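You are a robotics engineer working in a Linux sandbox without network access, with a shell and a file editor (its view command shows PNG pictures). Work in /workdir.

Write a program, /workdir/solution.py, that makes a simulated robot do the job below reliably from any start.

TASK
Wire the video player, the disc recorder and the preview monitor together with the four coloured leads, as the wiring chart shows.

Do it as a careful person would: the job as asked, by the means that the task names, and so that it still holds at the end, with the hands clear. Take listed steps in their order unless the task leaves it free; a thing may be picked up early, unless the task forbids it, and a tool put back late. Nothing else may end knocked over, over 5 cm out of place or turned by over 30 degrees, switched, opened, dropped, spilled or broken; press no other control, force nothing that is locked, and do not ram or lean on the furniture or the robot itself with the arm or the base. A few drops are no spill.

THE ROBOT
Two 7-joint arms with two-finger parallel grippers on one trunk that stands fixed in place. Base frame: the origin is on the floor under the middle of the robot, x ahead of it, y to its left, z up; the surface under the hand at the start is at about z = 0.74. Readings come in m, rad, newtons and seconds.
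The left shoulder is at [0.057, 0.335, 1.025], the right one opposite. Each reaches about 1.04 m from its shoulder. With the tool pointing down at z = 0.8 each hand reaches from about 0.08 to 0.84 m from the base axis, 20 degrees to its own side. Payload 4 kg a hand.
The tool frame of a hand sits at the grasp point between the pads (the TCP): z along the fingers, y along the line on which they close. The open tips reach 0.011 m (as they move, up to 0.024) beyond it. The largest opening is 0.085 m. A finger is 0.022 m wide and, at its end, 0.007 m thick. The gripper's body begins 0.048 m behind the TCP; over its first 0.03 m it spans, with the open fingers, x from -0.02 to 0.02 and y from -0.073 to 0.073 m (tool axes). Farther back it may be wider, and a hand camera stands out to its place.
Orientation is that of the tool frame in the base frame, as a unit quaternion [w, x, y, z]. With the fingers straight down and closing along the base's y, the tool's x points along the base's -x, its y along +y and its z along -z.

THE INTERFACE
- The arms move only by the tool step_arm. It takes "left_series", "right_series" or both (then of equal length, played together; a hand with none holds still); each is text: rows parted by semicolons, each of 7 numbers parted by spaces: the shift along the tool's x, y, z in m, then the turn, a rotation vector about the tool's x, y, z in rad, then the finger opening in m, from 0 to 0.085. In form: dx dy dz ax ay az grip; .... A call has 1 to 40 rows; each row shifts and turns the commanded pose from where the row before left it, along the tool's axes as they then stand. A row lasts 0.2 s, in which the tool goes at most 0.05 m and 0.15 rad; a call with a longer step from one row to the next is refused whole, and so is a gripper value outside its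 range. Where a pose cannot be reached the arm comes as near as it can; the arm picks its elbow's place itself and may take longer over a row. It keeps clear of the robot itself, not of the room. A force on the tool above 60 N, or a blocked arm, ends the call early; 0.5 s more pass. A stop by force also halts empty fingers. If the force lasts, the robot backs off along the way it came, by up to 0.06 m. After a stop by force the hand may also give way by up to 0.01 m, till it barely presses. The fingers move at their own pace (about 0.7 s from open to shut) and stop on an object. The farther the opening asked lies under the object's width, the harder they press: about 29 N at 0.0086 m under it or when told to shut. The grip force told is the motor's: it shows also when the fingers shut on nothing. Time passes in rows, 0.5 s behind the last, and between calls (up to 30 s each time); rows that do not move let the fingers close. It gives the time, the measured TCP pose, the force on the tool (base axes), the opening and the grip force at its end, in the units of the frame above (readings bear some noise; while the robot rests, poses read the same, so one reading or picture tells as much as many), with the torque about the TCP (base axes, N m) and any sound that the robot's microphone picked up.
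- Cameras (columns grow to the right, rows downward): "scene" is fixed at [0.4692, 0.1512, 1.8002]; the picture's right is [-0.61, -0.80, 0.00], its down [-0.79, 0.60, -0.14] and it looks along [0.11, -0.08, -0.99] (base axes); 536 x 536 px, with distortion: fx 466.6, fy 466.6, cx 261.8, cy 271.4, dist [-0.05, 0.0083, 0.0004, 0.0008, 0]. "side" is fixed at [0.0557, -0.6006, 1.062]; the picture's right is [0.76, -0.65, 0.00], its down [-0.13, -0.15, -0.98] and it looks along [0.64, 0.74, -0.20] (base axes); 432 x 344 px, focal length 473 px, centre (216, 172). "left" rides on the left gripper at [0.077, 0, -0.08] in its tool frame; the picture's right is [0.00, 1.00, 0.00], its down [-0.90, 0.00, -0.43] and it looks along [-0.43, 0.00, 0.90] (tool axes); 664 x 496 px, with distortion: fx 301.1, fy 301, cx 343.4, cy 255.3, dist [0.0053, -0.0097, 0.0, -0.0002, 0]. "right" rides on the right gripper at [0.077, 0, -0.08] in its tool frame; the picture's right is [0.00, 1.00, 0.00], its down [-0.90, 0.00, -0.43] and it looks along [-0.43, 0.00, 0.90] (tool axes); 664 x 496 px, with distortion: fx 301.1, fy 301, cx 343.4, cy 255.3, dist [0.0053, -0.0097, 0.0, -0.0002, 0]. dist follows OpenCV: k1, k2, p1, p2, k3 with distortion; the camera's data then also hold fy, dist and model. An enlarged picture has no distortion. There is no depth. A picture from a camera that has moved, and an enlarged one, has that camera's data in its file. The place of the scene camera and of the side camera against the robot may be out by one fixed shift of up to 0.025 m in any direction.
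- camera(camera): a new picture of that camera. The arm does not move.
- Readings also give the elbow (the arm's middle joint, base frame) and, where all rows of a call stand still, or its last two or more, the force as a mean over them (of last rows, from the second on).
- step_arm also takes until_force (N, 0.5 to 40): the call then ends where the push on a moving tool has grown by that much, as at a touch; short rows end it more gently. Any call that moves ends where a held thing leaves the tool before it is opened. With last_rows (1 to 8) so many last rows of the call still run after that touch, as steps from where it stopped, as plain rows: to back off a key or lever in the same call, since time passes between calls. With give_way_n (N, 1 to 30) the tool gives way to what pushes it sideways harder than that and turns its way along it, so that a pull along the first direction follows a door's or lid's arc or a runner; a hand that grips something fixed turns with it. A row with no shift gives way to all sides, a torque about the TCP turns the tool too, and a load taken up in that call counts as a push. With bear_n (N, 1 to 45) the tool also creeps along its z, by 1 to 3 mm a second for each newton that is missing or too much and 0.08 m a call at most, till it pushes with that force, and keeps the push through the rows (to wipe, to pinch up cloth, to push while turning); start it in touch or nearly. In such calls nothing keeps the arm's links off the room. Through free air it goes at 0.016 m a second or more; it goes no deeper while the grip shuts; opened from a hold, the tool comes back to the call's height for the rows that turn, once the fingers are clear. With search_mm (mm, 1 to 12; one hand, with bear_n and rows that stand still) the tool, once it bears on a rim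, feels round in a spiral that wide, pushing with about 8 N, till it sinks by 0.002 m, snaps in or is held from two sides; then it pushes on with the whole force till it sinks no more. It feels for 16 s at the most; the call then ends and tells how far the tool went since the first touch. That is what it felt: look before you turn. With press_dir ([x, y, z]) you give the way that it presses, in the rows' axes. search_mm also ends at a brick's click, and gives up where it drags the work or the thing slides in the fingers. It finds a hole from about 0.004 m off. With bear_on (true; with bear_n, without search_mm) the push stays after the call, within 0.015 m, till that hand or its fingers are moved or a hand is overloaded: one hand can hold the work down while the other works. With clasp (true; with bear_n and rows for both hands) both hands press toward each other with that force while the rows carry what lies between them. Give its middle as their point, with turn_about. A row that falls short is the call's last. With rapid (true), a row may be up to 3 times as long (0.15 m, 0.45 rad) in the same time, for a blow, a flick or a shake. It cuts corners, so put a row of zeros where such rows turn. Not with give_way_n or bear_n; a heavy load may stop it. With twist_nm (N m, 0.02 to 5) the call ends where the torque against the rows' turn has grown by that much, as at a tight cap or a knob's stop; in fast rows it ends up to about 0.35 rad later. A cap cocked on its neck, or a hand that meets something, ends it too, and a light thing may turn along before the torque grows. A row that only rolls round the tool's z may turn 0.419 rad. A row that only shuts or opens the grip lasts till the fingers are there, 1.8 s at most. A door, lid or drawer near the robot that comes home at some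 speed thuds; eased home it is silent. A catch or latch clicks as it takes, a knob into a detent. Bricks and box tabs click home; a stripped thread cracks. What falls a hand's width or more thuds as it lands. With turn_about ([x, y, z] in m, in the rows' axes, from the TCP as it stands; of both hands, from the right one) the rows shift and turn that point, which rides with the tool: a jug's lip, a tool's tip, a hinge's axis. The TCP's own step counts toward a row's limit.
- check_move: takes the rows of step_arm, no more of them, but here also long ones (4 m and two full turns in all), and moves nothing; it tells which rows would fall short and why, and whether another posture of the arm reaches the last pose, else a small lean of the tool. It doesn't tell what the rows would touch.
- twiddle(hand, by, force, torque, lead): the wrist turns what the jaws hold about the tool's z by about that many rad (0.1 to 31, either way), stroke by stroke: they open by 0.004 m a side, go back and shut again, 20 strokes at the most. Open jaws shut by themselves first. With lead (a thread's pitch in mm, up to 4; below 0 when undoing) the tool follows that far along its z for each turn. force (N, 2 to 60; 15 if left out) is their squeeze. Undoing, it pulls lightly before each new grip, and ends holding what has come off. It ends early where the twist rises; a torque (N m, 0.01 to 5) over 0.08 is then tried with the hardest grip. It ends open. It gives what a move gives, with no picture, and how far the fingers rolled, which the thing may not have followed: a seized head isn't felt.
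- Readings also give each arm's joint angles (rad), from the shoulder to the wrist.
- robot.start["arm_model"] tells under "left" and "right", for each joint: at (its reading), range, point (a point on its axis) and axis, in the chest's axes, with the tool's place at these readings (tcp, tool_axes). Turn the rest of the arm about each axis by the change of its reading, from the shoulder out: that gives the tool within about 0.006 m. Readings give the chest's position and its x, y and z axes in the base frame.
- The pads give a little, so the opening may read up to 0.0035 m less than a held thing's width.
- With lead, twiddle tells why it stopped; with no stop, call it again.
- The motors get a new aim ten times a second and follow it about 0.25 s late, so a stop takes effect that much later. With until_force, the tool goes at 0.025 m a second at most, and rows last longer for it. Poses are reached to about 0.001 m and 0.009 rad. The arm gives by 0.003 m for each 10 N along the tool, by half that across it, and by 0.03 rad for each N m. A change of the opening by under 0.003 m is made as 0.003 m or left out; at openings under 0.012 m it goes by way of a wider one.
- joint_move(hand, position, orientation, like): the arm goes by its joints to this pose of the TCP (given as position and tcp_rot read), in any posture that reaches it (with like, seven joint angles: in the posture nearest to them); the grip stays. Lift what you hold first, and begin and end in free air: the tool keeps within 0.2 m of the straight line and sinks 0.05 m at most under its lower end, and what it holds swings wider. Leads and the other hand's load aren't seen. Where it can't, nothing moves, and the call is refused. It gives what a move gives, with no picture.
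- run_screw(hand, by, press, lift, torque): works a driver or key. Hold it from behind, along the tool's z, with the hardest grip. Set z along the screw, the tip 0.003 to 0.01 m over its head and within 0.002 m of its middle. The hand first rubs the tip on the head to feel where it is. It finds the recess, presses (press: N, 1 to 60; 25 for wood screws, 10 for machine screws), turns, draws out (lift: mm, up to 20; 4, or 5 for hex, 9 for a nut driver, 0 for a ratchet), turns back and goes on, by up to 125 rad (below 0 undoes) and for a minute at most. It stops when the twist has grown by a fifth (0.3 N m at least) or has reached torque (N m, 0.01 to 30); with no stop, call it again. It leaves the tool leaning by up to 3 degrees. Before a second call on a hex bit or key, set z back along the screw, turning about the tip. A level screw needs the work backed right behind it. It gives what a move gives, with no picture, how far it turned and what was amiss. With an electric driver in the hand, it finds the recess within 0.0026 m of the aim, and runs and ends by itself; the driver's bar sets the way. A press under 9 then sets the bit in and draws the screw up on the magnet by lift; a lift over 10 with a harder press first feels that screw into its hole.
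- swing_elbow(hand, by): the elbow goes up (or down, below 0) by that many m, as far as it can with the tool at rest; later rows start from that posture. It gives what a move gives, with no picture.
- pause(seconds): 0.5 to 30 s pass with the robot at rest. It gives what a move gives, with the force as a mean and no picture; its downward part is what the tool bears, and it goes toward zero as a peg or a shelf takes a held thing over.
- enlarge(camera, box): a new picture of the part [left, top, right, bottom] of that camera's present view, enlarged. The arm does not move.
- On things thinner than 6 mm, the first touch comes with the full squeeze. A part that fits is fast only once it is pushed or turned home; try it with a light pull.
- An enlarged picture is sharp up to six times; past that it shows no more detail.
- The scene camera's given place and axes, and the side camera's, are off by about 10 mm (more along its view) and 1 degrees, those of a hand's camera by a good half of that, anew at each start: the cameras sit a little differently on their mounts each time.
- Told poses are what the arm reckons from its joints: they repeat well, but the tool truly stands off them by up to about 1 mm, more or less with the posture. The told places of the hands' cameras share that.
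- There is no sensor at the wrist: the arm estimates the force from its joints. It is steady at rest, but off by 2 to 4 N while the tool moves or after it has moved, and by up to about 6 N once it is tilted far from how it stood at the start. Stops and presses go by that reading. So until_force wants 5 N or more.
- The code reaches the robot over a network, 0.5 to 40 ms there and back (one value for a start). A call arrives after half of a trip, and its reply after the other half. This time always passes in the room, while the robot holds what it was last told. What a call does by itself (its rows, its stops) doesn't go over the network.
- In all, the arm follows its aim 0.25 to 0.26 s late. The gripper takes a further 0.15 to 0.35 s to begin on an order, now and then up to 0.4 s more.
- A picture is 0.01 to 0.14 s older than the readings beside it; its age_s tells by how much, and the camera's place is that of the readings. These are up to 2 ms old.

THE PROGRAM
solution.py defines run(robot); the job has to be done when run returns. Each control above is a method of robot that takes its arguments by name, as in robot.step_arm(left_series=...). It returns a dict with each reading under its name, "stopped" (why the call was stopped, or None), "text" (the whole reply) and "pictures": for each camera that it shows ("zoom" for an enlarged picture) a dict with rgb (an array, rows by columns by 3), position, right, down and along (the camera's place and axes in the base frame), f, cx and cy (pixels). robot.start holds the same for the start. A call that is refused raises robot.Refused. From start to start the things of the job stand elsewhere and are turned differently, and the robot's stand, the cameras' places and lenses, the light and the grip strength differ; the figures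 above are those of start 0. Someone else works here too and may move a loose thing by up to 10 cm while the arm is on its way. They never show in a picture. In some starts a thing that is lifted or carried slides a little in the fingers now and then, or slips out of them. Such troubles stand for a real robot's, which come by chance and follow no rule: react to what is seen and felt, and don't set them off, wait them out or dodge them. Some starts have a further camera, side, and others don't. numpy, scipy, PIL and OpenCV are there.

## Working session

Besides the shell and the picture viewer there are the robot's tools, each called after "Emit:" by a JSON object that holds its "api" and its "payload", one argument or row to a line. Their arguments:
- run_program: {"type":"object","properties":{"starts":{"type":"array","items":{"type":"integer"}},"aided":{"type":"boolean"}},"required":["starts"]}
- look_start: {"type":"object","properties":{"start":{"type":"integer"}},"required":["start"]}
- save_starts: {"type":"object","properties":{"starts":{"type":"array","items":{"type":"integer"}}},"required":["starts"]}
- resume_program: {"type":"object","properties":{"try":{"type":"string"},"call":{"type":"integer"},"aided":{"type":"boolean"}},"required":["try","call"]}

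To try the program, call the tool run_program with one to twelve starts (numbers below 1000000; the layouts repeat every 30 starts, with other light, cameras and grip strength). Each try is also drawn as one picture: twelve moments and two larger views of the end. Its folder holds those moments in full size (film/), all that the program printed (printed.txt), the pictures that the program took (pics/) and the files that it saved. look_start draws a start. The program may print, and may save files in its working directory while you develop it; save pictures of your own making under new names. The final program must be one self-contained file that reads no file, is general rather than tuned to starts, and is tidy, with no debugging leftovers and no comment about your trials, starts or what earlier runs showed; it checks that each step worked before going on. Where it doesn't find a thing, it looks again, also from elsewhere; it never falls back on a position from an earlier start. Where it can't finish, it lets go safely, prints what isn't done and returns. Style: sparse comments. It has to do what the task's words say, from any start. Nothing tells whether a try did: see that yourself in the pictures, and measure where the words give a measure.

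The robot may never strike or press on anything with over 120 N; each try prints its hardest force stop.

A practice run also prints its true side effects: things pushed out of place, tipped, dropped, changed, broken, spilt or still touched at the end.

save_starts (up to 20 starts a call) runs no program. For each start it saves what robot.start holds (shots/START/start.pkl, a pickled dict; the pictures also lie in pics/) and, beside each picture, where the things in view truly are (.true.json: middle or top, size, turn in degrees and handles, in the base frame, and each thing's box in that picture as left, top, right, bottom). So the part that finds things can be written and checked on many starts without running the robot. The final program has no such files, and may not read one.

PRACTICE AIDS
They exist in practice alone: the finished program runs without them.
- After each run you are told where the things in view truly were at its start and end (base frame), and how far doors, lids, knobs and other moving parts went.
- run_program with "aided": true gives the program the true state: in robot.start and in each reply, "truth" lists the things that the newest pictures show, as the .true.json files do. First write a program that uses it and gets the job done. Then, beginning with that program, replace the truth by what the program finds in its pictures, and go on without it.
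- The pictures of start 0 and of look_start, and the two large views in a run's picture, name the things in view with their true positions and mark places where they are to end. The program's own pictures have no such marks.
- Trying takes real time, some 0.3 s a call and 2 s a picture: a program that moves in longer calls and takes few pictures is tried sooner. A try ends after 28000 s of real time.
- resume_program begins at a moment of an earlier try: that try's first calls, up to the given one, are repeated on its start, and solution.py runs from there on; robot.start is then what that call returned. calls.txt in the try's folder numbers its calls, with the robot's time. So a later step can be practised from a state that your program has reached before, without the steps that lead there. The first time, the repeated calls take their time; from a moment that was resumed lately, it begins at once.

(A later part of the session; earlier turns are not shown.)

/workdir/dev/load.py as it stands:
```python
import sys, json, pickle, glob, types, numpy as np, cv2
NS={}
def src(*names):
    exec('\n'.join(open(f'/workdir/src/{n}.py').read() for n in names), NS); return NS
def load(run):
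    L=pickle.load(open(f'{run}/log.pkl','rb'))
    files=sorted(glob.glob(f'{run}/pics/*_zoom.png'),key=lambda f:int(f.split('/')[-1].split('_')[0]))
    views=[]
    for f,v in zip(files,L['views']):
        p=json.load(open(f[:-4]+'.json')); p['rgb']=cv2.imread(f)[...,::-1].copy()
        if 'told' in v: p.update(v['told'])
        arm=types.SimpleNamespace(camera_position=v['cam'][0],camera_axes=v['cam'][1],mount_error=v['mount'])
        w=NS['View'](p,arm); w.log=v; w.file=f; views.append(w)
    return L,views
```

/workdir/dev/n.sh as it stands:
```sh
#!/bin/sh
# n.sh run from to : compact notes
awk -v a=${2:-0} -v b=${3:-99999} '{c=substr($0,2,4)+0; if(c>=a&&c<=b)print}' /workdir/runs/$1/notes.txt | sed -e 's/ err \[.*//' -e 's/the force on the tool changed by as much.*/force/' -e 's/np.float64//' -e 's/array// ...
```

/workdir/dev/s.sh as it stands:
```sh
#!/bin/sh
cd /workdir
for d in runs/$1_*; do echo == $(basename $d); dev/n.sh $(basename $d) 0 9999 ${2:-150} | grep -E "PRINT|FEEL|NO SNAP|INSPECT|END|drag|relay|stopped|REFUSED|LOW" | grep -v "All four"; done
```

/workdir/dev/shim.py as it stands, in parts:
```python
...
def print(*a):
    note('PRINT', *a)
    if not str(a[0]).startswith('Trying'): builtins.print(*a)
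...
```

```bash
cd /workdir && dev/s.sh 030 170
```

```text
== 030_start31
[216 277s] MOVE left white [0.54 0.21] -36.0 tilt 2.9 -> ('drag', ([0.46, 0.26]), (-36.6)) cost 6.44
[301 395s] MOVE right red [ 0.53 -0.03] -48.0 tilt 2.9 -> ('drag', ([ 0.44, -0. ]), (-28.7)) cost 7.08
[373 490s] INSPECT 
[409 523s] END seated 8 real 458s
== 030_start33
[280 350s] MOVE right blue [0.49 0.01] 12.0 tilt 2.9 -> ('drag', ([ 0.46, -0.12]), (60.0)) cost 4.58
[360 482s] INSPECT 
[397 519s] END seated 8 real 447s
== 030_start35
[234 311s] MOVE right yellow [0.44 0.1 ] -16.0 tilt 2.9 -> ('drag', ([ 0.36, -0.01]), (26.8)) cost 9.93
[336 455s] INSPECT 
[373 491s] END seated 8 real 426s
== 030_start36
[259 320s] MOVE right yellow [0.43 0.08] -60.0 tilt 2.9 -> ('drag', ([0.36, 0.19]), (-60.5)) cost 6.69
[266 329s] PRINT Trying again: the fingers shut on 1.2 mm instead of the yellow lead
[286 357s] MOVE right yellow [0.44 0.06] -62.0 tilt 2.9 -> ('drag', ([0.38, 0.18]), (-61.5)) cost 7.30
[293 366s] PRINT Trying again: the fingers shut on 0.0 mm instead of the yellow lead
[344 436s] MOVE right yellow [0.42 0.07] -60.0 tilt 2.9 -> ('drag', ([0.36, 0.18]), (-58.2)) cost 8.22
[417 544s] INSPECT 
[451 568s] END seated 8 real 476s
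== 030_start37
[356 439s] MOVE right white [0.42 0.18] -10.0 tilt 2.9 -> ('drag', ([0.4 , 0.22]), (2.6)) cost 6.51
[370 464s] MOVE left white [0.49 0.23] -33.0 tilt 2.9 -> ('drag', ([0.46, 0.32]), (-44.4)) cost 3.46
[377 473s] step_arm stopped: stopped in row 7 (left hand): force
[383 481s] MOVE left white [0.49 0.23] -33.0 tilt 2.9 -> ('drag', ([0.46, 0.32]), (-44.7)) cost 5.48
[390 490s] step_arm stopped: stopped in row 7 (left hand): force
[402 506s] PRINT Trying again: something lies under the fingers at the white lead
[428 539s] PRINT Trying again: something lies under the fingers at the white lead
[448 564s] MOVE left white [0.57 0.22] 20.0 tilt 22.0 -> ('relay', ([ 0.44, -0.06]), (-0.9)) cost 11.31
[453 571s] PRINT Trying again: something lies under the fingers at the white lead
[472 592s] MOVE left white [0.42 0.18] -8.0 tilt 2.9 -> ('drag', ([0.35, 0.07]), (47.1)) cost 4.23
[479 604s] step_arm stopped: stopped in row 22 (left hand): force
[494 632s] step_arm stopped: stopped in row 6 (right hand): force
[495 634s] step_arm stopped: stopped in row 2 (right hand): force
[495 634s] PRINT Trying again: the right hand was held back: stopped in row 2 (right hand): force
[499 649s] INSPECT unsure
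[538 681s] MOVE left white [0.47 0.18] 43.0 tilt 2.9 -> ('drag', ([0.38, 0.16]), (18.0)) cost 9.37
[543 687s] PRINT Trying again: something lies under the fingers at the white lead
[550 696s] MOVE left white [0.46 0.16] 81.0 tilt 2.9 -> ('drag', ([0.37, 0.14]), (25.8)) cost 9.90
[557 706s] step_arm stopped: stopped in row 5 (left hand): force
[563 716s] MOVE left white [0.46 0.15] 77.0 tilt 2.9 -> ('drag', ([0.37, 0.14]), (24.9)) cost 7.07
[571 726s] step_arm stopped: stopped in row 6 (left hand): force
[577 737s] MOVE left white [0.46 0.15] 77.0 tilt 2.9 -> ('drag', ([0.37, 0.14]), (24.4)) cost 7.96
[584 746s] step_arm stopped: stopped in row 6 (left hand): force
[590 756s] MOVE left white [0.45 0.15] 75.0 tilt 2.9 -> ('drag', ([0.36, 0.14]), (22.5)) cost 9.95
[597 766s] step_arm stopped: stopped in row 6 (left hand): force
[605 780s] MOVE right white [0.45 0.16] 71.0 tilt 2.9 -> ('drag', ([0.36, 0.15]), (19.4)) cost 8.73
[612 790s] step_arm stopped: stopped in row 7 (right hand): force
[619 802s] MOVE left white [0.45 0.16] 77.0 tilt 2.9 -> ('drag', ([0.36, 0.14]), (22.9)) cost 13.15
[626 812s] step_arm stopped: stopped in row 6 (left hand): force
[632 822s] MOVE left white [0.46 0.18] 42.0 tilt 2.9 -> ('drag', ([0.37, 0.17]), (16.4)) cost 11.30
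[637 828s] PRINT Trying again: something lies under the fingers at the white lead
[644 838s] MOVE left white [0.46 0.18] 42.0 tilt 2.9 -> ('drag', ([0.37, 0.17]), (16.3)) cost 13.30
[651 847s] PRINT Trying again: the fingers shut on 0.0 mm instead of the white lead
[657 855s] MOVE left white [0.47 0.19] 28.0 tilt 2.9 -> ('drag', ([0.39, 0.15]), (26.0)) cost 12.44
[699 922s] INSPECT 
[735 951s] END seated 8 real 754s
== 030_start38
[131 168s] REFUSED joint_move it found no way there; nothing moved
[152 214s] step_arm stopped: stopped in row 8 (left hand): force
[153 216s] step_arm stopped: stopped in row 2 (left hand): force
[153 216s] PRINT Trying again: the left hand was held back: stopped in row 2 (left hand): force
[157 234s] INSPECT unsure
[245 338s] MOVE left yellow [0.54 0.14] -22.0 tilt 2.9 -> ('drag', ([0.45, 0.12]), (-8.6)) cost 3.98
[252 348s] step_arm stopped: stopped in row 7 (left hand): force
[254 355s] step_arm stopped: stopped in row 3 (left hand): force
[295 411s] MOVE left red [0.57 0.04] -41.0 tilt 2.9 -> ('drag', ([0.48, 0.06]), (-23.4)) cost 7.88
[348 487s] MOVE left red [0.57 0.07] 2.0 tilt 2.9 -> ('drag', ([0.53, 0.04]), (19.2)) cost 7.35
[396 554s] PRINT Trying again: something lies under the fingers at the yellow lead
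[403 564s] MOVE left yellow [0.59 0.14] -31.0 tilt 2.9 -> ('drag', ([0.57, 0.19]), (-50.3)) cost 6.45
[441 621s] INSPECT 
[476 653s] END seated 8 real 529s
== 030_start39
[323 418s] INSPECT 
[361 457s] END seated 8 real 399s
== 030_start40
[333 445s] INSPECT 
[369 474s] END seated 8 real 444s
== 030_start41
[286 344s] MOVE left white [0.51 0.32] 2.0 tilt 2.9 -> ('drag', ([0.47, 0.41]), (-38.4)) cost 3.86
[356 450s] INSPECT 
[392 479s] END seated 8 real 397s
== 030_start53
[305 390s] MOVE right red [0.58 0. ] -30.0 tilt 2.9 -> ('drag', ([ 0.54, -0.03]), (-4.6)) cost 3.10
[318 410s] MOVE right red [ 0.58 -0.01] -2.0 tilt 2.9 -> ('drag', ([ 0.56, -0.06]), (31.4)) cost 5.01
[358 473s] INSPECT 
[393 502s] END seated 8 real 438s
== 030_start56
[335 423s] MOVE left white [0.42 0.23] 49.0 tilt 2.9 -> ('drag', ([0.41, 0.14]), (59.9)) cost 6.45
[379 486s] INSPECT 
[414 512s] END seated 8 real 439s
== 030_start57
[205 281s] MOVE right yellow [ 0.44 -0.06] 38.0 tilt 2.9 -> ('drag', ([ 0.42, -0.15]), (59.1)) cost 3.75
[344 473s] INSPECT 
[380 502s] END seated 8 real 424s
```

View /workdir/runs/030_start37/film.png

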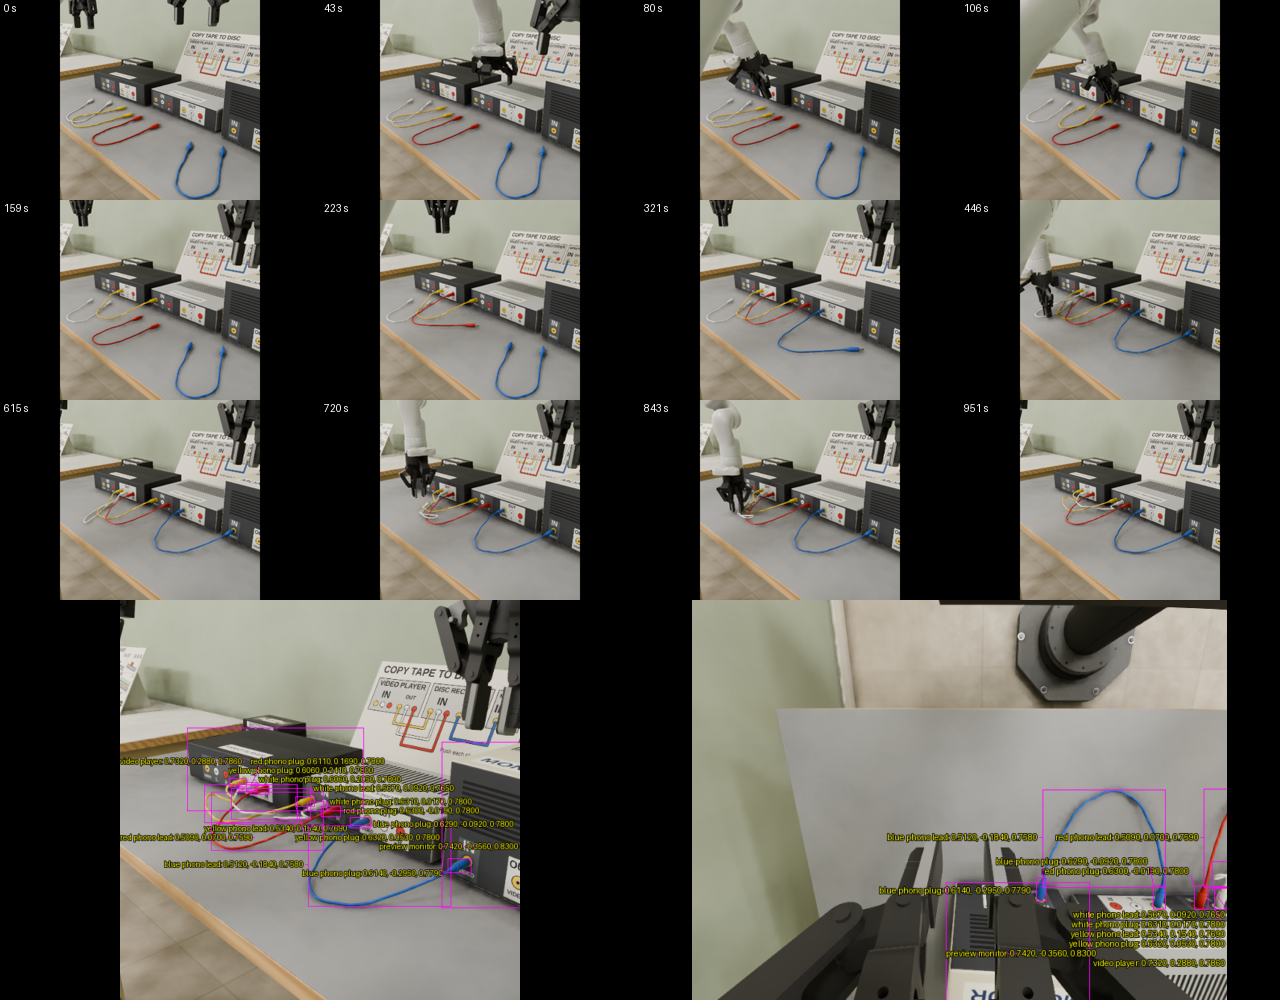

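```bash
cd /workdir && dev/n.sh 030_start37 0 9999 200 | grep -E "MOVE|PRINT|survey|INSPECT|stopped" | head -60; cat dev/t_plan.py; cat dev/show.py
```

```text
[ 66 72s] survey 2 views: y(0.52,0.07,-10) y(0.54,0.14,-10) w(0.50,0.31,30) w(0.54,0.23,30,y0.2) r(0.53,-0.07,0) r(0.53,0.02,0) b(0.51,-0.23,30) b(0.56,-0.31,30)
[ 68 75s] MOVE right yellow [0.52 0.07] -10.0 tilt 22.0 -> ('recorder', 'in', 'yellow') cost 6.08
[102 119s] survey 2 views: y(0.55,0.15,10) w(0.50,0.31,30) w(0.54,0.23,30) r(0.53,-0.07,0) r(0.53,0.02,0,c2.0,y1.0) b(0.51,-0.23,30) b(0.56,-0.31,30)
[103 119s] MOVE left yellow [0.55 0.15] 10.0 tilt 22.0 -> ('player', 'out', 'yellow') cost 5.35
[145 171s] survey 5 views: w(0.50,0.31,30) w(0.54,0.23,30,c2.0) r(0.53,-0.07,0) r(0.53,0.02,0) b(0.52,-0.23,30) b(0.56,-0.30,30)
[146 171s] MOVE left red [0.53 0.02] 0.0 tilt 22.0 -> ('player', 'out', 'red') cost 4.56
[187 223s] survey 5 views: w(0.50,0.31,30) w(0.54,0.23,30,c2.0) r(0.53,-0.05,-50) b(0.52,-0.23,30) b(0.56,-0.31,30)
[188 223s] MOVE right red [ 0.53 -0.05] -50.0 tilt 22.0 -> ('recorder', 'in', 'red') cost 4.06
[225 267s] survey 3 views: w(0.50,0.31,30) w(0.54,0.23,35,c2.0) b(0.51,-0.23,30) b(0.56,-0.31,30)
[227 270s] MOVE right blue [ 0.51 -0.23] 30.0 tilt 22.0 -> ('recorder', 'out', 'yellow') cost 3.93
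[264 321s] survey 3 views: w(0.50,0.31,30) w(0.54,0.23,35,c2.0) b(0.55,-0.29,-45)
[266 323s] MOVE right blue [ 0.55 -0.29] -45.0 tilt 28.0 -> ('monitor', 'in', 'yellow') cost 3.42
[306 376s] survey 3 views: w(0.50,0.31,30) w(0.54,0.23,30,c2.0,y0.7)
[308 379s] MOVE right white [0.5 0.31] 30.0 tilt 28.0 -> ('player', 'out', 'white') cost 4.62
[354 437s] survey 5 views: w?(0.55,0.23,28,c3.0,y1.0)
[356 439s] MOVE right white [0.42 0.18] -10.0 tilt 2.9 -> ('drag', ([0.4 , 0.22]), (2.6)) cost 6.51
[369 464s] survey 1 views: w(0.56,0.22,15,c4.0)
[370 464s] MOVE left white [0.49 0.23] -33.0 tilt 2.9 -> ('drag', ([0.46, 0.32]), (-44.4)) cost 3.46
[377 473s] step_arm stopped: stopped in row 7 (left hand): force
[382 481s] survey 1 views: w(0.56,0.22,15,c4.0)
[383 481s] MOVE left white [0.49 0.23] -33.0 tilt 2.9 -> ('drag', ([0.46, 0.32]), (-44.7)) cost 5.48
[390 490s] step_arm stopped: stopped in row 7 (left hand): force
[396 501s] survey 1 views: w(0.56,0.22,20,c4.0)
[397 501s] MOVE left white [0.56 0.22] 20.0 tilt 22.0 -> ('recorder', 'in', 'white') cost 9.26
[402 506s] PRINT Trying again: something lies under the fingers at the white lead
[420 527s] survey 5 views: w(0.56,0.22,20,c4.0)
[422 530s] MOVE right white [0.56 0.22] 20.0 tilt 28.0 -> ('recorder', 'in', 'white') cost 10.27
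[428 539s] PRINT Trying again: something lies under the fingers at the white lead
[447 564s] survey 5 views: w(0.57,0.22,20,c3.3)
[448 564s] MOVE left white [0.57 0.22] 20.0 tilt 22.0 -> ('relay', ([ 0.44, -0.06]), (-0.9)) cost 11.31
[453 571s] PRINT Trying again: something lies under the fingers at the white lead
[471 592s] survey 5 views: w?(0.47,0.19,14,c2.0)
[472 592s] MOVE left white [0.42 0.18] -8.0 tilt 2.9 -> ('drag', ([0.35, 0.07]), (47.1)) cost 4.23
[479 604s] step_arm stopped: stopped in row 22 (left hand): force
[484 613s] survey 1 views: w(0.53,0.21,25,c4.0)
[486 615s] MOVE right white [0.53 0.21] 25.0 tilt 22.0 -> ('recorder', 'in', 'white') cost 9.26
[494 632s] step_arm stopped: stopped in row 6 (right hand): force
[495 634s] step_arm stopped: stopped in row 2 (right hand): force
[495 634s] PRINT Trying again: the right hand was held back: stopped in row 2 (right hand): force
[499 649s] INSPECT unsure
[537 681s] survey 1 views: w(0.52,0.21,25,c2.0,y1.0)
[538 681s] MOVE left white [0.47 0.18] 43.0 tilt 2.9 -> ('drag', ([0.38, 0.16]), (18.0)) cost 9.37
[543 687s] PRINT Trying again: something lies under the fingers at the white lead
[549 696s] survey 1 views: w(0.52,0.21,25,c2.0,y1.0)
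[550 696s] MOVE left white [0.46 0.16] 81.0 tilt 2.9 -> ('drag', ([0.37, 0.14]), (25.8)) cost 9.90
[557 706s] step_arm stopped: stopped in row 5 (left hand): force
[562 716s] survey 1 views: w(0.52,0.21,25,c2.0,y1.0)
[563 716s] MOVE left white [0.46 0.15] 77.0 tilt 2.9 -> ('drag', ([0.37, 0.14]), (24.9)) cost 7.07
[571 726s] step_arm stopped: stopped in row 6 (left hand): force
[576 737s] survey 1 views: w(0.52,0.21,25,c2.0,y1.0)
[577 737s] MOVE left white [0.46 0.15] 77.0 tilt 2.9 -> ('drag', ([0.37, 0.14]), (24.4)) cost 7.96
[584 746s] step_arm stopped: stopped in row 6 (left hand): force
[589 756s] survey 1 views: w(0.52,0.21,25,c2.0,y1.0)
[590 756s] MOVE left white [0.45 0.15] 75.0 tilt 2.9 -> ('drag', ([0.36, 0.14]), (22.5)) cost 9.95
[597 766s] step_arm stopped: stopped in row 6 (left hand): force
[603 778s] survey 1 views: w(0.52,0.21,25,c2.0,y1.0)
[605 780s] MOVE right white [0.45 0.16] 71.0 tilt 2.9 -> ('drag', ([0.36, 0.15]), (19.4)) cost 8.73
[612 790s] step_arm stopped: stopped in row 7 (right hand): force
[618 802s] survey 1 views: w(0.52,0.21,25,c2.0,y1.0)
[619 802s] MOVE left white [0.45 0.16] 77.0 tilt 2.9 -> ('drag', ([0.36, 0.14]), (22.9)) cost 13.15
# t_plan.py scale run:call ... : replays the choice after the survey that ended at that call
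import sys,time; sys.path.insert(0,'/workdir/dev')
from t_mask import *
class FakeArm(Arm):
    def __init__(s,side):
        s.side=side; s.sign=1 if side=='left' else -1; s.shoulder=np.array([0.057,0.335*s.sign,1.025])
def surveys(V):
    out=[];cur=[]
    for v in V:
        if v.log['tag']=='survey': cur.append(v)
        elif cur: out.append(cur); cur=[]
    return out+([cur] if cur else [])
def sketch(b,plans,S,moves):
    r=b.units['recorder']; P=lambda p:(((p-r.origin)@turn(UP*r.yaw))[...,1::-1]*-700+[400,40]).astype(np.int32)
    im=np.full((300,700,3),70,np.uint8); T=lambda p:tuple(map(int,P(p)))
    for u in b.units.values(): cv2.fillConvexPoly(im,cv2.convexHull(P(u.corners())),(20,20,20))
    for p in plans:
        for c,pts in p.points.items():
            q=P(pts); q=q[(q>=0).all(1)&(q<[700,300]).all(1)]; im[q[:,1],q[:,0]]=COL[c]
    for c in COL:
        e=[b.seat(k,c) for k in WIRING[c] if k in b.seated]
        if e and len(e:=e+[s.plug for s in S if s.plug.colour==c])==2:
            for q in P(course(*e))[::3]: cv2.circle(im,tuple(map(int,q)),1,tuple(int(x*.7) for x in COL[c]),-1)
    for s in S:
        cv2.arrowedLine(im,T(s.plug.centre),T(s.plug.point(0.03)),(0,255,0) if s.distinct else (255,0,255),1)
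        t=''.join(f"{c[0]}{v:.1f}" for c,v in s.pinning.items() if v); k=sum(s.crowding.values())
        cv2.putText(im,t+(f" c{k:.1f}" if k>.3 else ''),T(s.plug.point(0.035)),0,0.4,(0,255,255),1)
    for m in moves[:1]: cv2.arrowedLine(im,T(m.grasp.position),T(m.release.position),(255,128,0) if m.by_cord else (0,255,255),1,tipLength=0.08)
    im[0]=im[:,0]=0; return im
if __name__=='__main__':
    ims=[]
    for a in sys.argv[2:]:
        run,*calls=a.split(':'); L,V=load('runs/'+run)
        for G in surveys(V):
            if calls and not any(G[0].log['call']<=int(c)<=G[-1].log['call'] for c in calls): continue
            if calls: G=[v for v in G if v.log['call']<=max(int(c) for c in calls if int(c)<=G[-1].log['call'])][-9:]
            b=bench_of(G[0]); b.arms=[FakeArm('left'),FakeArm('right')]; t=time.time()
            plans=[Plan(v,b.hidden()) for v in G[:9]]
            S=[s for c in COL if b.open_sockets(c) for _,s in b.sightings(c,plans,True)]; t1=time.time()
            M=list(islice(b.moves(S,plans),1)); im=sketch(b,plans,S,M)
            cv2.putText(im,f"{run[4:]} {G[-1].log['call']} n{len(plans)} {t1-t:.1f}s {time.time()-t1:.1f}s "+(f"{M[0].cost:.1f} {M[0].arm.side}" if M else ''),(5,292),0,0.5,(255,0,255),1); ims.append(im)
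    mont(ims[:16],2,'dev/v.png',float(sys.argv[1]))
# usage: show.py run cols scale sel [crop]   sel: tag or call numbers
import sys; sys.path.insert(0,'/workdir/dev')
from load import *; from mont import mont
N=src('a_base','b_units','c_plugs'); globals().update({k:v for k,v in N.items() if not k.startswith('__')})
ims=[]
for run in sys.argv[1].split(','):
  L,V=load('runs/'+run); sel=sys.argv[4].split(',')
  for v in V:
    if v.log['tag'] in sel or str(v.log['call']) in sel:
        im=v.rgb.copy(); fits=v.log['notes'].get('fits'); txt=f"{v.log['call']} {v.log['tag']}"
        if fits and 'raw' not in sel:
            b=max(fits,key=lambda f:f[5]); f=Plug(b[0],b[3],b[4]); loc=outline(v,f)[0]; txt+=f' {b[5]:.2f}'
            for x in v.project(f.centre+loc@f.axes.T): cv2.circle(im,tuple(int(a) for a in np.round(x*16)),20,(0,255,0),-1,cv2.LINE_AA,4)
        if len(sys.argv)>5: im=np.ascontiguousarray(im[:,182:482])
        cv2.putText(im,txt,(5,25),0,0.8,(255,0,255),2); ims.append(im)
mont(ims[:24],int(sys.argv[2]),'dev/v.png',float(sys.argv[3]))
```

```bash
cd /workdir && cat dev/shim.py
```

```text
# ---- development shim
import pickle, time, sys, traceback, builtins
LOG = []; _F = open('notes.txt', 'w'); _T0 = time.time(); _S = dict(clock=0, calls=0, truth=[])
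np.set_printoptions(suppress=True, linewidth=200, precision=4)
def note(*a):
    builtins.print(f"[{_S['calls']:3d} {_S['clock']:5.0f}s]", *a, file=_F, flush=True)
def print(*a):
    note('PRINT', *a)
    if not str(a[0]).startswith('Trying'): builtins.print(*a)
def mm(v): return np.round(np.asarray(v, float) * 1e3, 1)
def dg(v): return np.round(np.degrees(v), 1)
class _Robot:
    def __init__(s, r): s._r = r; s.start = r.start; s.Refused = r.Refused
    def __getattr__(s, n):
        f = getattr(s._r, n)
        def g(**k):
            _S['calls'] += 1
            try: r = f(**k)
            except s.Refused as e:
                note('REFUSED', n, e); raise
            _S['clock'] = r.get('clock', _S['clock']); _S['reply'] = r
            if n == 'check_move' and 'fall short' in r['text']: note('  check', list(k)[0], r['text'][:230].replace('\n', ' '))
            if n == 'step_arm' and 'out of reach' in r['text']: note('  SHORT', [l[:150] for l in r['text'].splitlines() if 'out of reach' in l])
            if n != 'check_move' and (r.get('stopped') or 'heard' in r['text']):
                (r.get('stopped') or 'heard: snap' not in r['text']) and note('  ', n, 'stopped:', str(r.get('stopped'))[:90], [l for l in r['text'].splitlines() if l.startswith('heard')])
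            for side in ('left', 'right'):
                if side + '_elbow' in r and r[side + '_elbow'][2] < 1.0: note('LOW ELBOW', side, r[side + '_elbow'])
            return r
        return g
def _logged(self, box):
    reply = self.robot.enlarge(camera=self.side, box=[int(v) for v in box])
    p = reply["pictures"]["zoom"]
    view = View(p, self)
    f = sys._getframe(1)
    if f.f_code.co_name == 'look_at': f = f.f_back
    LOG.append(dict(tag=f.f_code.co_name, side=self.side, mount=self.mount_error.copy(), truth=reply.get('truth'), call=_S['calls'],
                    told={k: np.array(p[k]) for k in ('position', 'right', 'down', 'along')},
                    cam=(self.camera_position, self.camera_axes), box=list(box), notes={},
                    units={k: (u.origin, u.yaw) for k, u in _S['job'].bench.units.items()}, seated=dict(_S['job'].bench.seated)))
    _S['truth'] = reply.get('truth') or []
    return view
Arm.picture = _logged
def _true(plug):
    T = [t for t in _S['truth'] if t['name'].startswith(plug.colour) and 'plug' in t['name']]
    if not T: return ''
    t = min(T, key=lambda t: np.linalg.norm(plug.centre - t['centre']))
    return f"err {mm((plug.centre - t['centre']) @ plug.axes)} tilt {t['tilt']}"
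def _wrap(owner, name, after=None, before=None):
    f = owner[name] if isinstance(owner, dict) else getattr(owner, name)
    def g(*a, **k):
        if before: before(*a, **k)
        r = f(*a, **k)
        if after: after(r, *a, **k)
        return r
    if isinstance(owner, dict): owner[name] = g
    else: setattr(owner, name, g)
def _held(h): return None if h is None else f"c {mm(h.centre)} tilt {dg(np.arctan2(h.axes[2,0], -h.axes[0,0]))} yaw {dg(h.axes[1,0])}"
def _fit(r, view, plug, spread, *a):
    LOG[-1]['notes'].setdefault('fits', []).append((plug.colour, plug.centre, plug.axes, r[0].centre, r[0].axes, r[1]))
def _bestfit():
    fits = LOG[-1]['notes'].get('fits')
    if not fits: return ''
    b = max(fits, key=lambda f: f[5]); return f"q {b[5]:.2f}/{len(fits)} " + _true(Plug(b[0], b[3], b[4]))
_wrap(globals(), 'fit_plug', _fit)
_wrap(globals(), 'fit_unit', lambda r, u, rings, *a: note('  unit', u.name, len(rings), 'rings; moved', mm((r[0].origin - u.origin) @ turn(UP * u.yaw)), dg(r[0].yaw - u.yaw), 'z', mm(r[0].origin[2]), 'miss', mm(r[2]), *([dg(r[1][:3]), mm(r[1][3:])] if len(r[1]) else [])))
_wrap(Job, 'survey', lambda r, s: note('survey', len(r[1]), 'views:', ' '.join(f"{x.plug.colour[0]}{'' if x.distinct else '?'}({x.plug.centre[0]:.2f},{x.plug.centre[1]:.2f},{np.degrees(x.plug.yaw):.0f}" + (f",c{sum(x.crowding.values()):.1f}" if sum(x.crowding.values()) > .3 else '') + ''.join(f",{c[0]}{v:.1f}" for c, v in x.pinning.items() if v) + ')' for x in r[0])))
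_wrap(Arm, 'feel', lambda r, s, d: note('  FEEL'))
_wrap(Arm, 'take_posture', lambda r, s, p: note('  posture', s.side, r))
_wrap(Job, 'inspect', None, lambda s: note('INSPECT', 'unsure' * bool(s.unsure)))
_wrap(Job, 'perform', None, lambda s, m: note('MOVE', m.arm.side, m.plug.colour, m.plug.centre[:2].round(2), dg(m.plug.yaw), 'tilt', dg(m.grasp.tilt), '->', m.socket or ('drag' if m.by_cord else 'relay', m.release.position[:2].round(2), dg(m.release.yaw)), f'cost {m.cost:.2f}'))
_wrap(Job, 'pick', lambda r, s, m: note('  picked', _held(r), 'w', mm(m.arm.reading('grip_width')), 'F', m.arm.reading('grip_force'), m.arm.reading('ft_force').round(0), _bestfit()))
_wrap(Job, 'recheck', lambda r, s, a, h: note('  held  ', _held(r[0]), 'w', mm(a.reading('grip_width')), _bestfit()))
_TIPS = []
_wrap(Job, 'tip_offset', lambda r, s, a, h, k: _TIPS.append((r, a.reading('ft_force') @ turn(UP * s.bench.units[k[0]].yaw), 'snap' in a.heard)))
def _entered(r, s, a, h, k):
    note('  enter', *[mm(t[0]) for t in _TIPS[2:]], 'F', (_TIPS[-1][1] - _TIPS[2][1]).round(1)); _TIPS.clear()
_wrap(Job, 'enter', _entered, lambda *a: _TIPS.clear())
_PUSH = []
_wrap(Arm, 'move', lambda r, a, *p, **k: k.get('slack') == 0.04 and _PUSH.append((a.measured()[0], a.reading('ft_force'), 'snap' in a.heard, len(p) > 1)))
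def _pushed(r, s, a, h, k, gap, rest):
    d = heading(s.bench.units[k[0]].yaw)
    note('  push', mm(gap), ' '.join(f"{(t[0]-_S['p0'])@d*1e3:.1f}/{(rest-t[1])@d:.0f}{'r'*t[3]}{'*'*t[2]}" for t in _PUSH[:-1]), 'SNAP' if 'snap' in a.heard else 'NO SNAP'); _TIPS.clear(); _PUSH.clear()
def _unused(r, s, a, h, k, rest):
    f0 = rest @ turn(UP * s.bench.units[k[0]].yaw)
    note('  push', ' '.join(f"{t[0][0]*1e3:.1f}/{f0[0]-t[1][0]:.0f}{'*'*t[2]}" for t in _TIPS), 'side', (_TIPS[-1][1] - f0)[1:].round(1) if _TIPS else '', 'SNAP' if 'snap' in a.heard else 'NO SNAP'); _TIPS.clear()
_wrap(Job, 'push_home', _pushed, lambda s, a, *r: _S.update(p0=a.measured()[0]))
_wrap(Job, 'sight_seat', lambda r, s, a, k, c: note('  gap', *k, mm(r[1]), r[0] and mm((r[0].centre - s.bench.seat(k, c).centre) @ r[0].axes), _bestfit()))
_init = Job.__init__
def _init2(s, robot): _S['job'] = s; _init(s, robot)
Job.__init__ = _init2
_run = run
def run(robot):
    try: _run(_Robot(robot))
    except Exception: note(traceback.format_exc()); raise
    finally:
        note('END seated', len(_S['job'].bench.seated), f'real {time.time() - _T0:.0f}s')
        pickle.dump(dict(views=LOG), open('log.pkl', 'wb'))
```

```bash
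cd /workdir && python dev/t_plan.py 0.9 030_start37 && cp dev/v.png dev/v1.png && python dev/show.py 030_start37 3 0.7 65,66,101,145,354,369,537,raw
```

```text
(no output)
```

View /workdir/dev/v1.png

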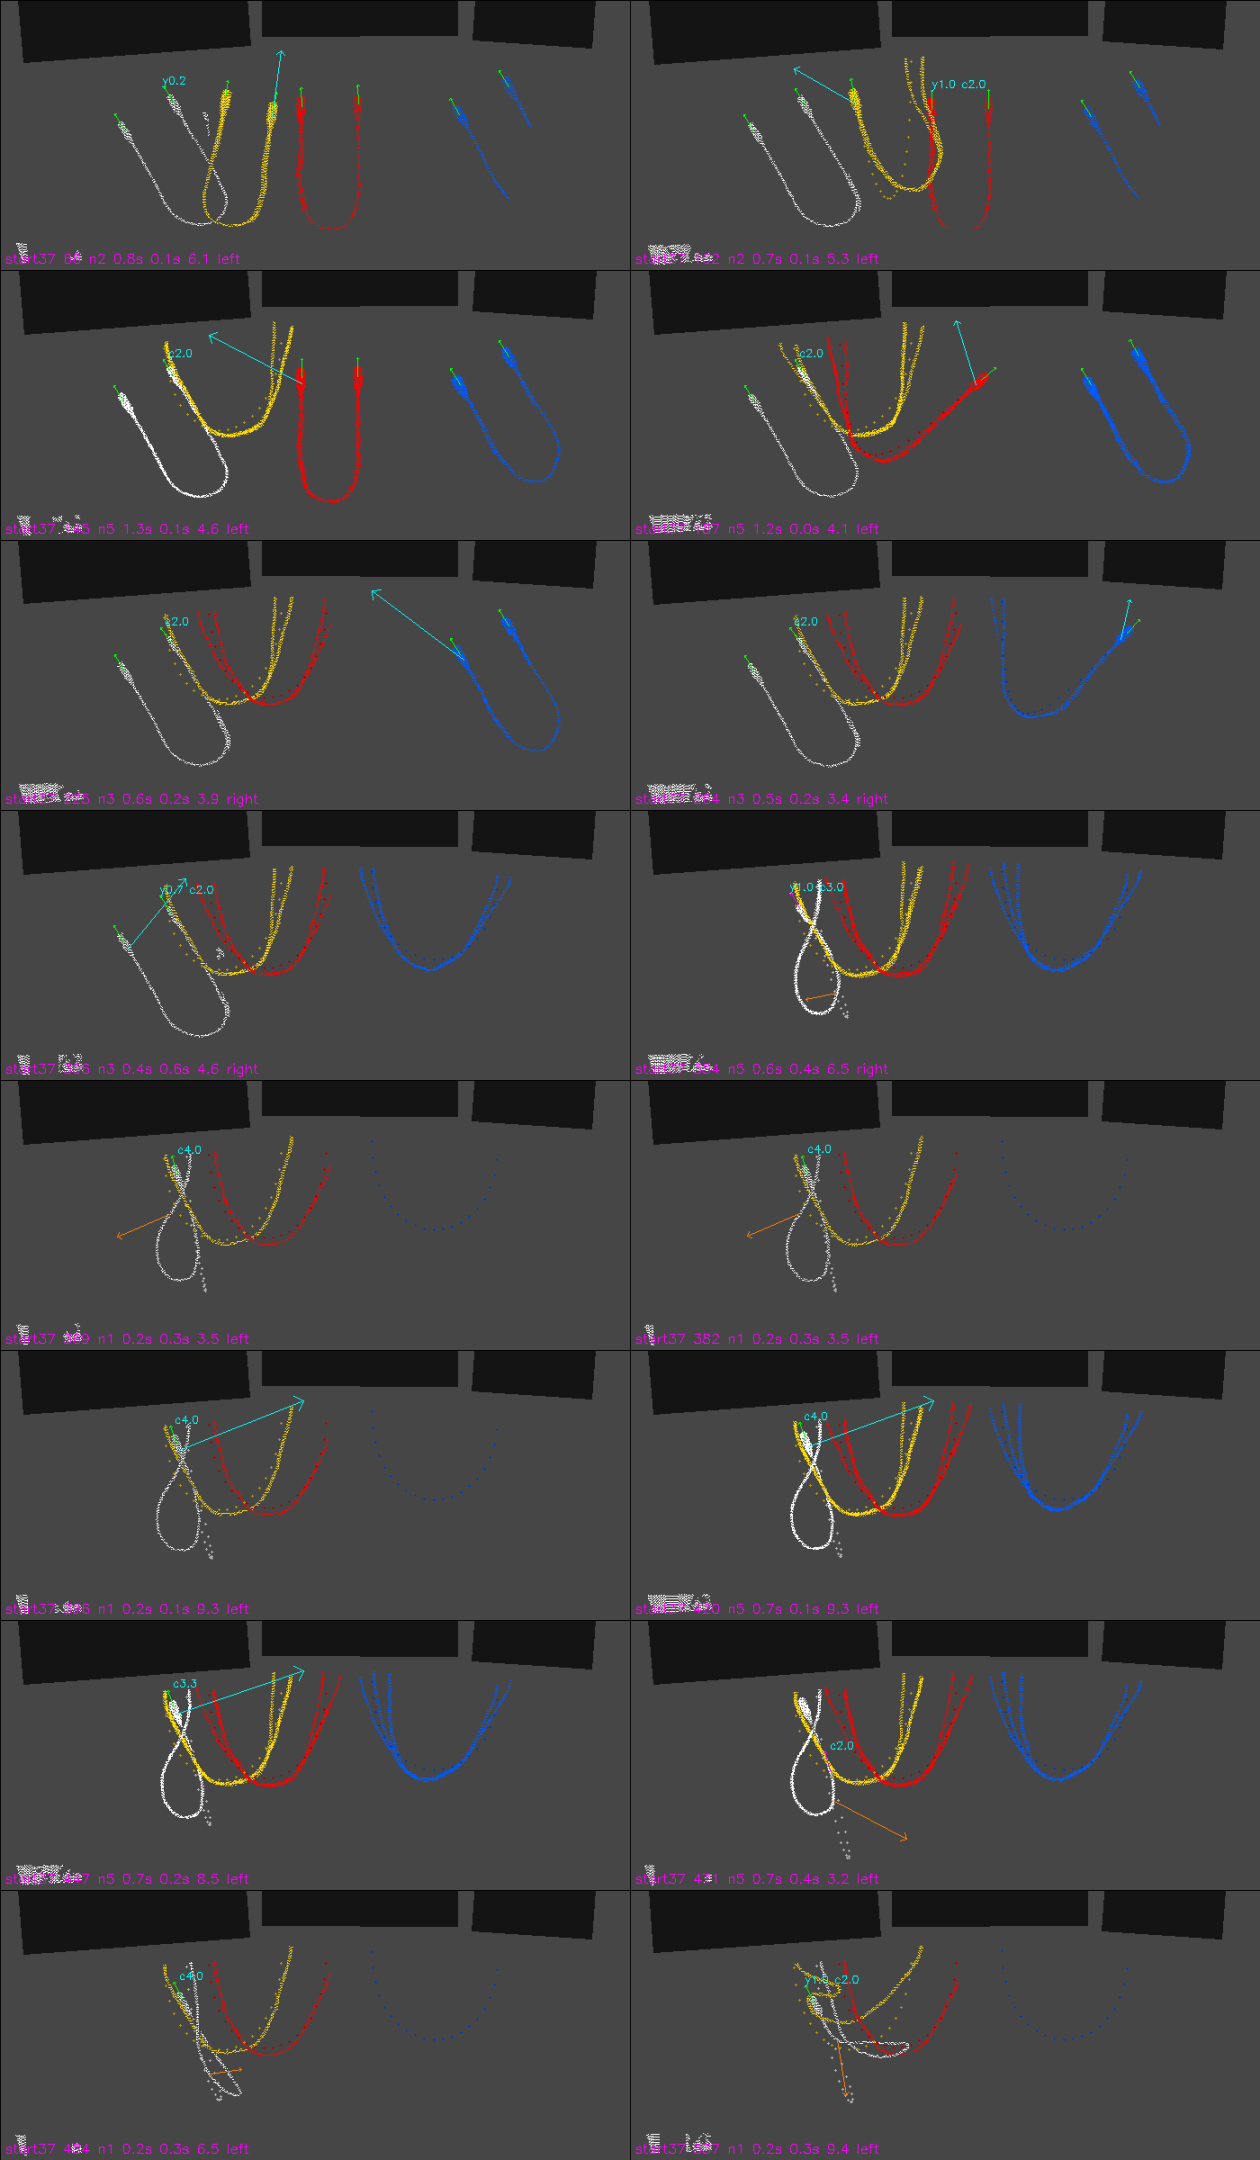

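View /workdir/dev/v.png

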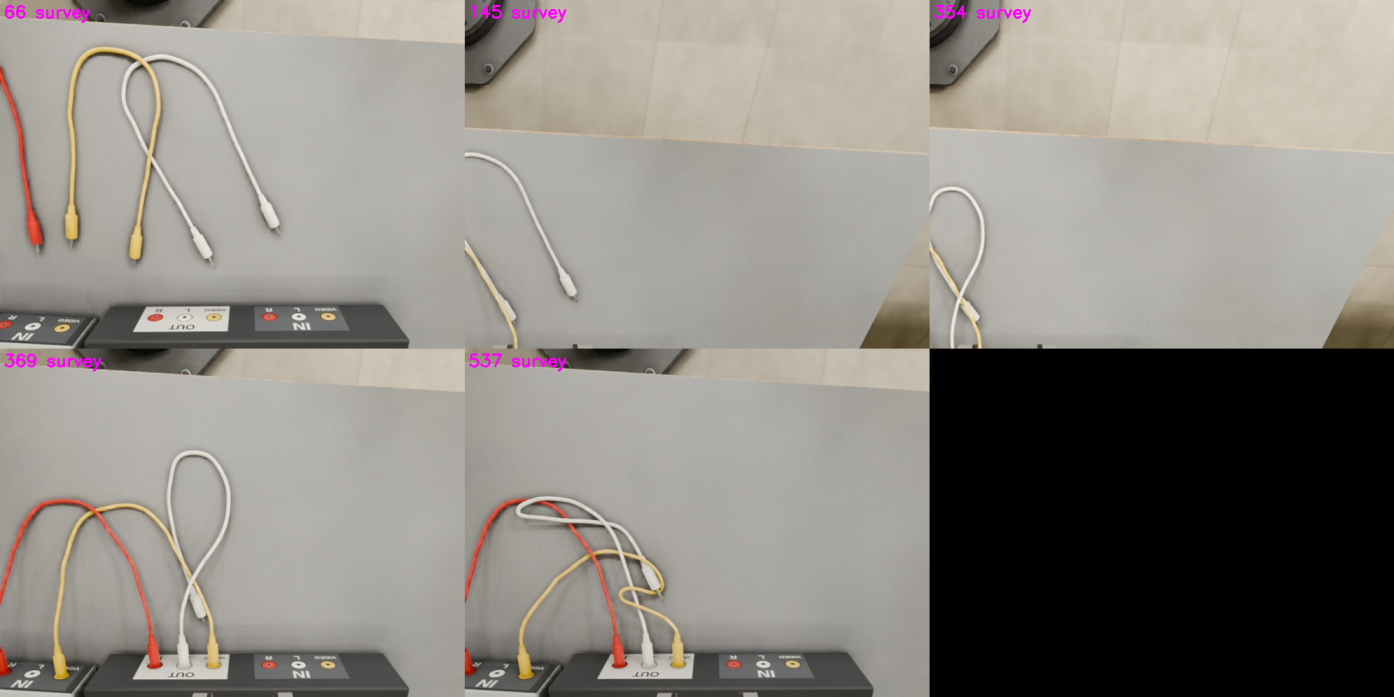

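```bash
cd /workdir && cat > dev/t_stats.py <<'EOF'
import sys,re,glob
for d in sorted(sum((glob.glob(f'/workdir/runs/{r}_*') for r in sys.argv[1:]),[])):
    seq=[]; 
    for l in open(d+'/notes.txt'):
        m=re.search(r'MOVE (\w+) (\w+) \[\s*(\S+)\s+(\S+?)\s*\].*-> \(\'(\w+)\'',l)
        if m:
            c,k=m[2][0],m[5]; seq.append(c+{'drag':'~','relay':'>','player':'P','recorder':'R','monitor':'M'}[k])
        elif 'PRINT Trying' in l and seq: seq[-1]+='!'
        elif 'stopped:' in l and seq and not seq[-1].endswith('f'): seq[-1]+='f'
    print(d.split('/')[-1],' '.join(seq))
EOF
python dev/t_stats.py 024 025 026 027 030
```

```text
024_start1 yP rP bR bM rR w~ wR wP yR
024_start3 yR wR wP rP rR b~ bM bR yPf! y~ y~ yP
024_start5 rP wR wP y~ yP rR bR bM yR
024_start6 yP rP wR bM bR wP yR! y~ rR yR
025_start10 yP rP wR rR yR bR bM wP
025_start11 yP yR bM bR rP rR w~ wR wP
025_start12 yR wR wP yP rP bR bM rR
025_start14 yP yR rP wR rR wP bR bM
025_start29 yR bM rR bR yP r~ rP w~ w> wP wR
025_start7 yR yP rP rR bR bM wP w~f w~ w~ wR
025_start8 wR bM wP yP rP rR bR y> yR
025_start9 yR wR wP yP rP rR bR bM
026_start16 yR wR yP wP rP rR b~ bR bM
026_start17 yP yR wR wP rP rR bR bM
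026_start19 yR wR wP bM rR bR y~ yP r~f r~ rP
026_start20 wR wP y~ yP yR rP rR bR bM
026_start21 yR wP yP rP w~ rR bM bR w> wR
026_start22 yP rP rR bR bM wR wP y~ y~ y~ y~ y~! y~! y~ y~ yR
027_start30 rR rP bR bM wR wP yP yR
027_start32 yR yP wR wP rP rR b~ b~ b> bM b> bR
027_start34 wR wP y~ yR yP rP rR bR bM
027_start43 wP yP yR wR rP rR bR bM
027_start45 wR rP y~ rR bM bR wP yR y~ y~ yP
027_start48 yP w> wR yR rP rR bR bM w~! wP
027_start53 yR wR wP bM! rR bR yP b> bM! b> b~ b~ bM!f b~ bM! b> r~ r~ rPf bM!f b~ b~ bM! b> b> b~ bM!f b~ bM! b> bM! b~ b> bM! b> b> b> b~ bM! b> b> b~ b> bMf! b~
027_start54 yP yR rP rR bR bM wR wP
027_start55 yR yP rP rR w~ bR bM wR wP
027_start56 yR wR wP bM rR bR y~f yP! yP!f wP! y>f! r~f r~f r~ rPf!f r~f yP! wP! wPf! rPf! rPf! r>f! b~f rPf! b~f r~! r>f! b~f r~! b~f w~!f w~f rPf! rPf! rPf! r>f! r>f! rPf! r~! y>! b~f b~f b~f b~f
027_start57 wR wP rP y~ yPf rR bR bM yR! y~! y~! y~! y~! y~! y~! y~! y~! y~! y~! y~! y~! y~! y~! y~! y~! y~! y~! y~! y~! y~! y~! y~! y~! y~! y~! y~! y~! y~! y~! y~! y~! y~! y~! y~! y~! y~! y~! y~! y~! y~! y~! y~! y~! y~! y~! y~! y~!
027_start58 yR bM rR bR rP yP! wR wP y~ yP
030_start31 yP rP bR bM w~ wR wP r~ yR rR
030_start33 yR wR yP wP rP rR b~ bM bR
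030_start35 rP wR wP bM rR y~ bR yP yR
030_start36 yP rP wR bM rR y~! y~! bR y~ wP yR
030_start37 yR yP rP rR bR bM wP w~ w~f w~f wR! wR! w>! w~f wRf! w~! w~f w~f w~f w~f w~f w~f w~! w~! w~ wR
030_start38 wR bM yPf! wP yR y~f rR r~ bR r~ rP yP! y~ yP
030_start39 yR wR wP yP rP rR bR bM
030_start40 rP yP wR wP yR rR bR bM
030_start41 yP yR bM bR rP rR w~ wR wP
030_start53 yR wR wP bM rR bR yP r~ r~ rP
030_start56 yR wR yP rP rR bR bM w~ wP
030_start57 wR wP rP yR y~ yP rR bR bM
```

```bash
cd /workdir && cat > dev/t_cross.py <<'EOF'
import sys,re,glob
for d in sorted(sum((glob.glob(f'/workdir/runs/{r}_*') for r in sys.argv[1:]),[])):
    S=[]
    for l in open(d+'/notes.txt'):
        if 'survey' in l: S=[(c,float(x),float(y)) for c,x,y in re.findall(r' (\w)\??\((\S+?),(\S+?),',l)]
        m=re.search(r'MOVE (\w+) (\w+) \[\s*(\S+)\s+(\S+?)\s*\].*-> \(\'(\w+)\'',l)
        if m and m[5] in('player','recorder','monitor'):
            c=m[2][0]; P=[p for p in S if p[0]==c]
            if len(P)==2:
                y=float(m[4]); o=max(P,key=lambda p:abs(p[2]-y)+abs(p[1]-float(m[3])))
                leftsock=m[5]=='player' or (c=='b' and m[5]=='recorder')
                if (y>o[2])!=leftsock: print(d.split('/')[-1],l.strip()[:120],o)
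EOF
python dev/t_cross.py 020 021 022 023 024 025 026 027 030 2>&1 | head -30
```

```text
Traceback (most recent call last):
  File "/workdir/dev/t_cross.py", line 4, in <module>
    for l in open(d+'/notes.txt'):
             ~~~~^^^^^^^^^^^^^^^^
FileNotFoundError: [Errno 2] No such file or directory: '/workdir/runs/021_start6/notes.txt'
```

```bash
cd /workdir && python dev/t_cross.py 022 023 024 025 026 027 030 2>&1 | head -30
```

```text
Traceback (most recent call last):
  File "/workdir/dev/t_cross.py", line 4, in <module>
    for l in open(d+'/notes.txt'):
             ~~~~^^^^^^^^^^^^^^^^
FileNotFoundError: [Errno 2] No such file or directory: '/workdir/runs/022_start6/notes.txt'
```

```bash
cd /workdir && python dev/t_cross.py 023 024 025 026 027 030 2>&1 | head -30
```

```text
Traceback (most recent call last):
  File "/workdir/dev/t_cross.py", line 4, in <module>
    for l in open(d+'/notes.txt'):
             ~~~~^^^^^^^^^^^^^^^^
FileNotFoundError: [Errno 2] No such file or directory: '/workdir/runs/023_start6/notes.txt'
```

```bash
cd /workdir && python dev/t_cross.py 024 025 026 027 030 2>&1 | head -30
```

```text
(no output)
```

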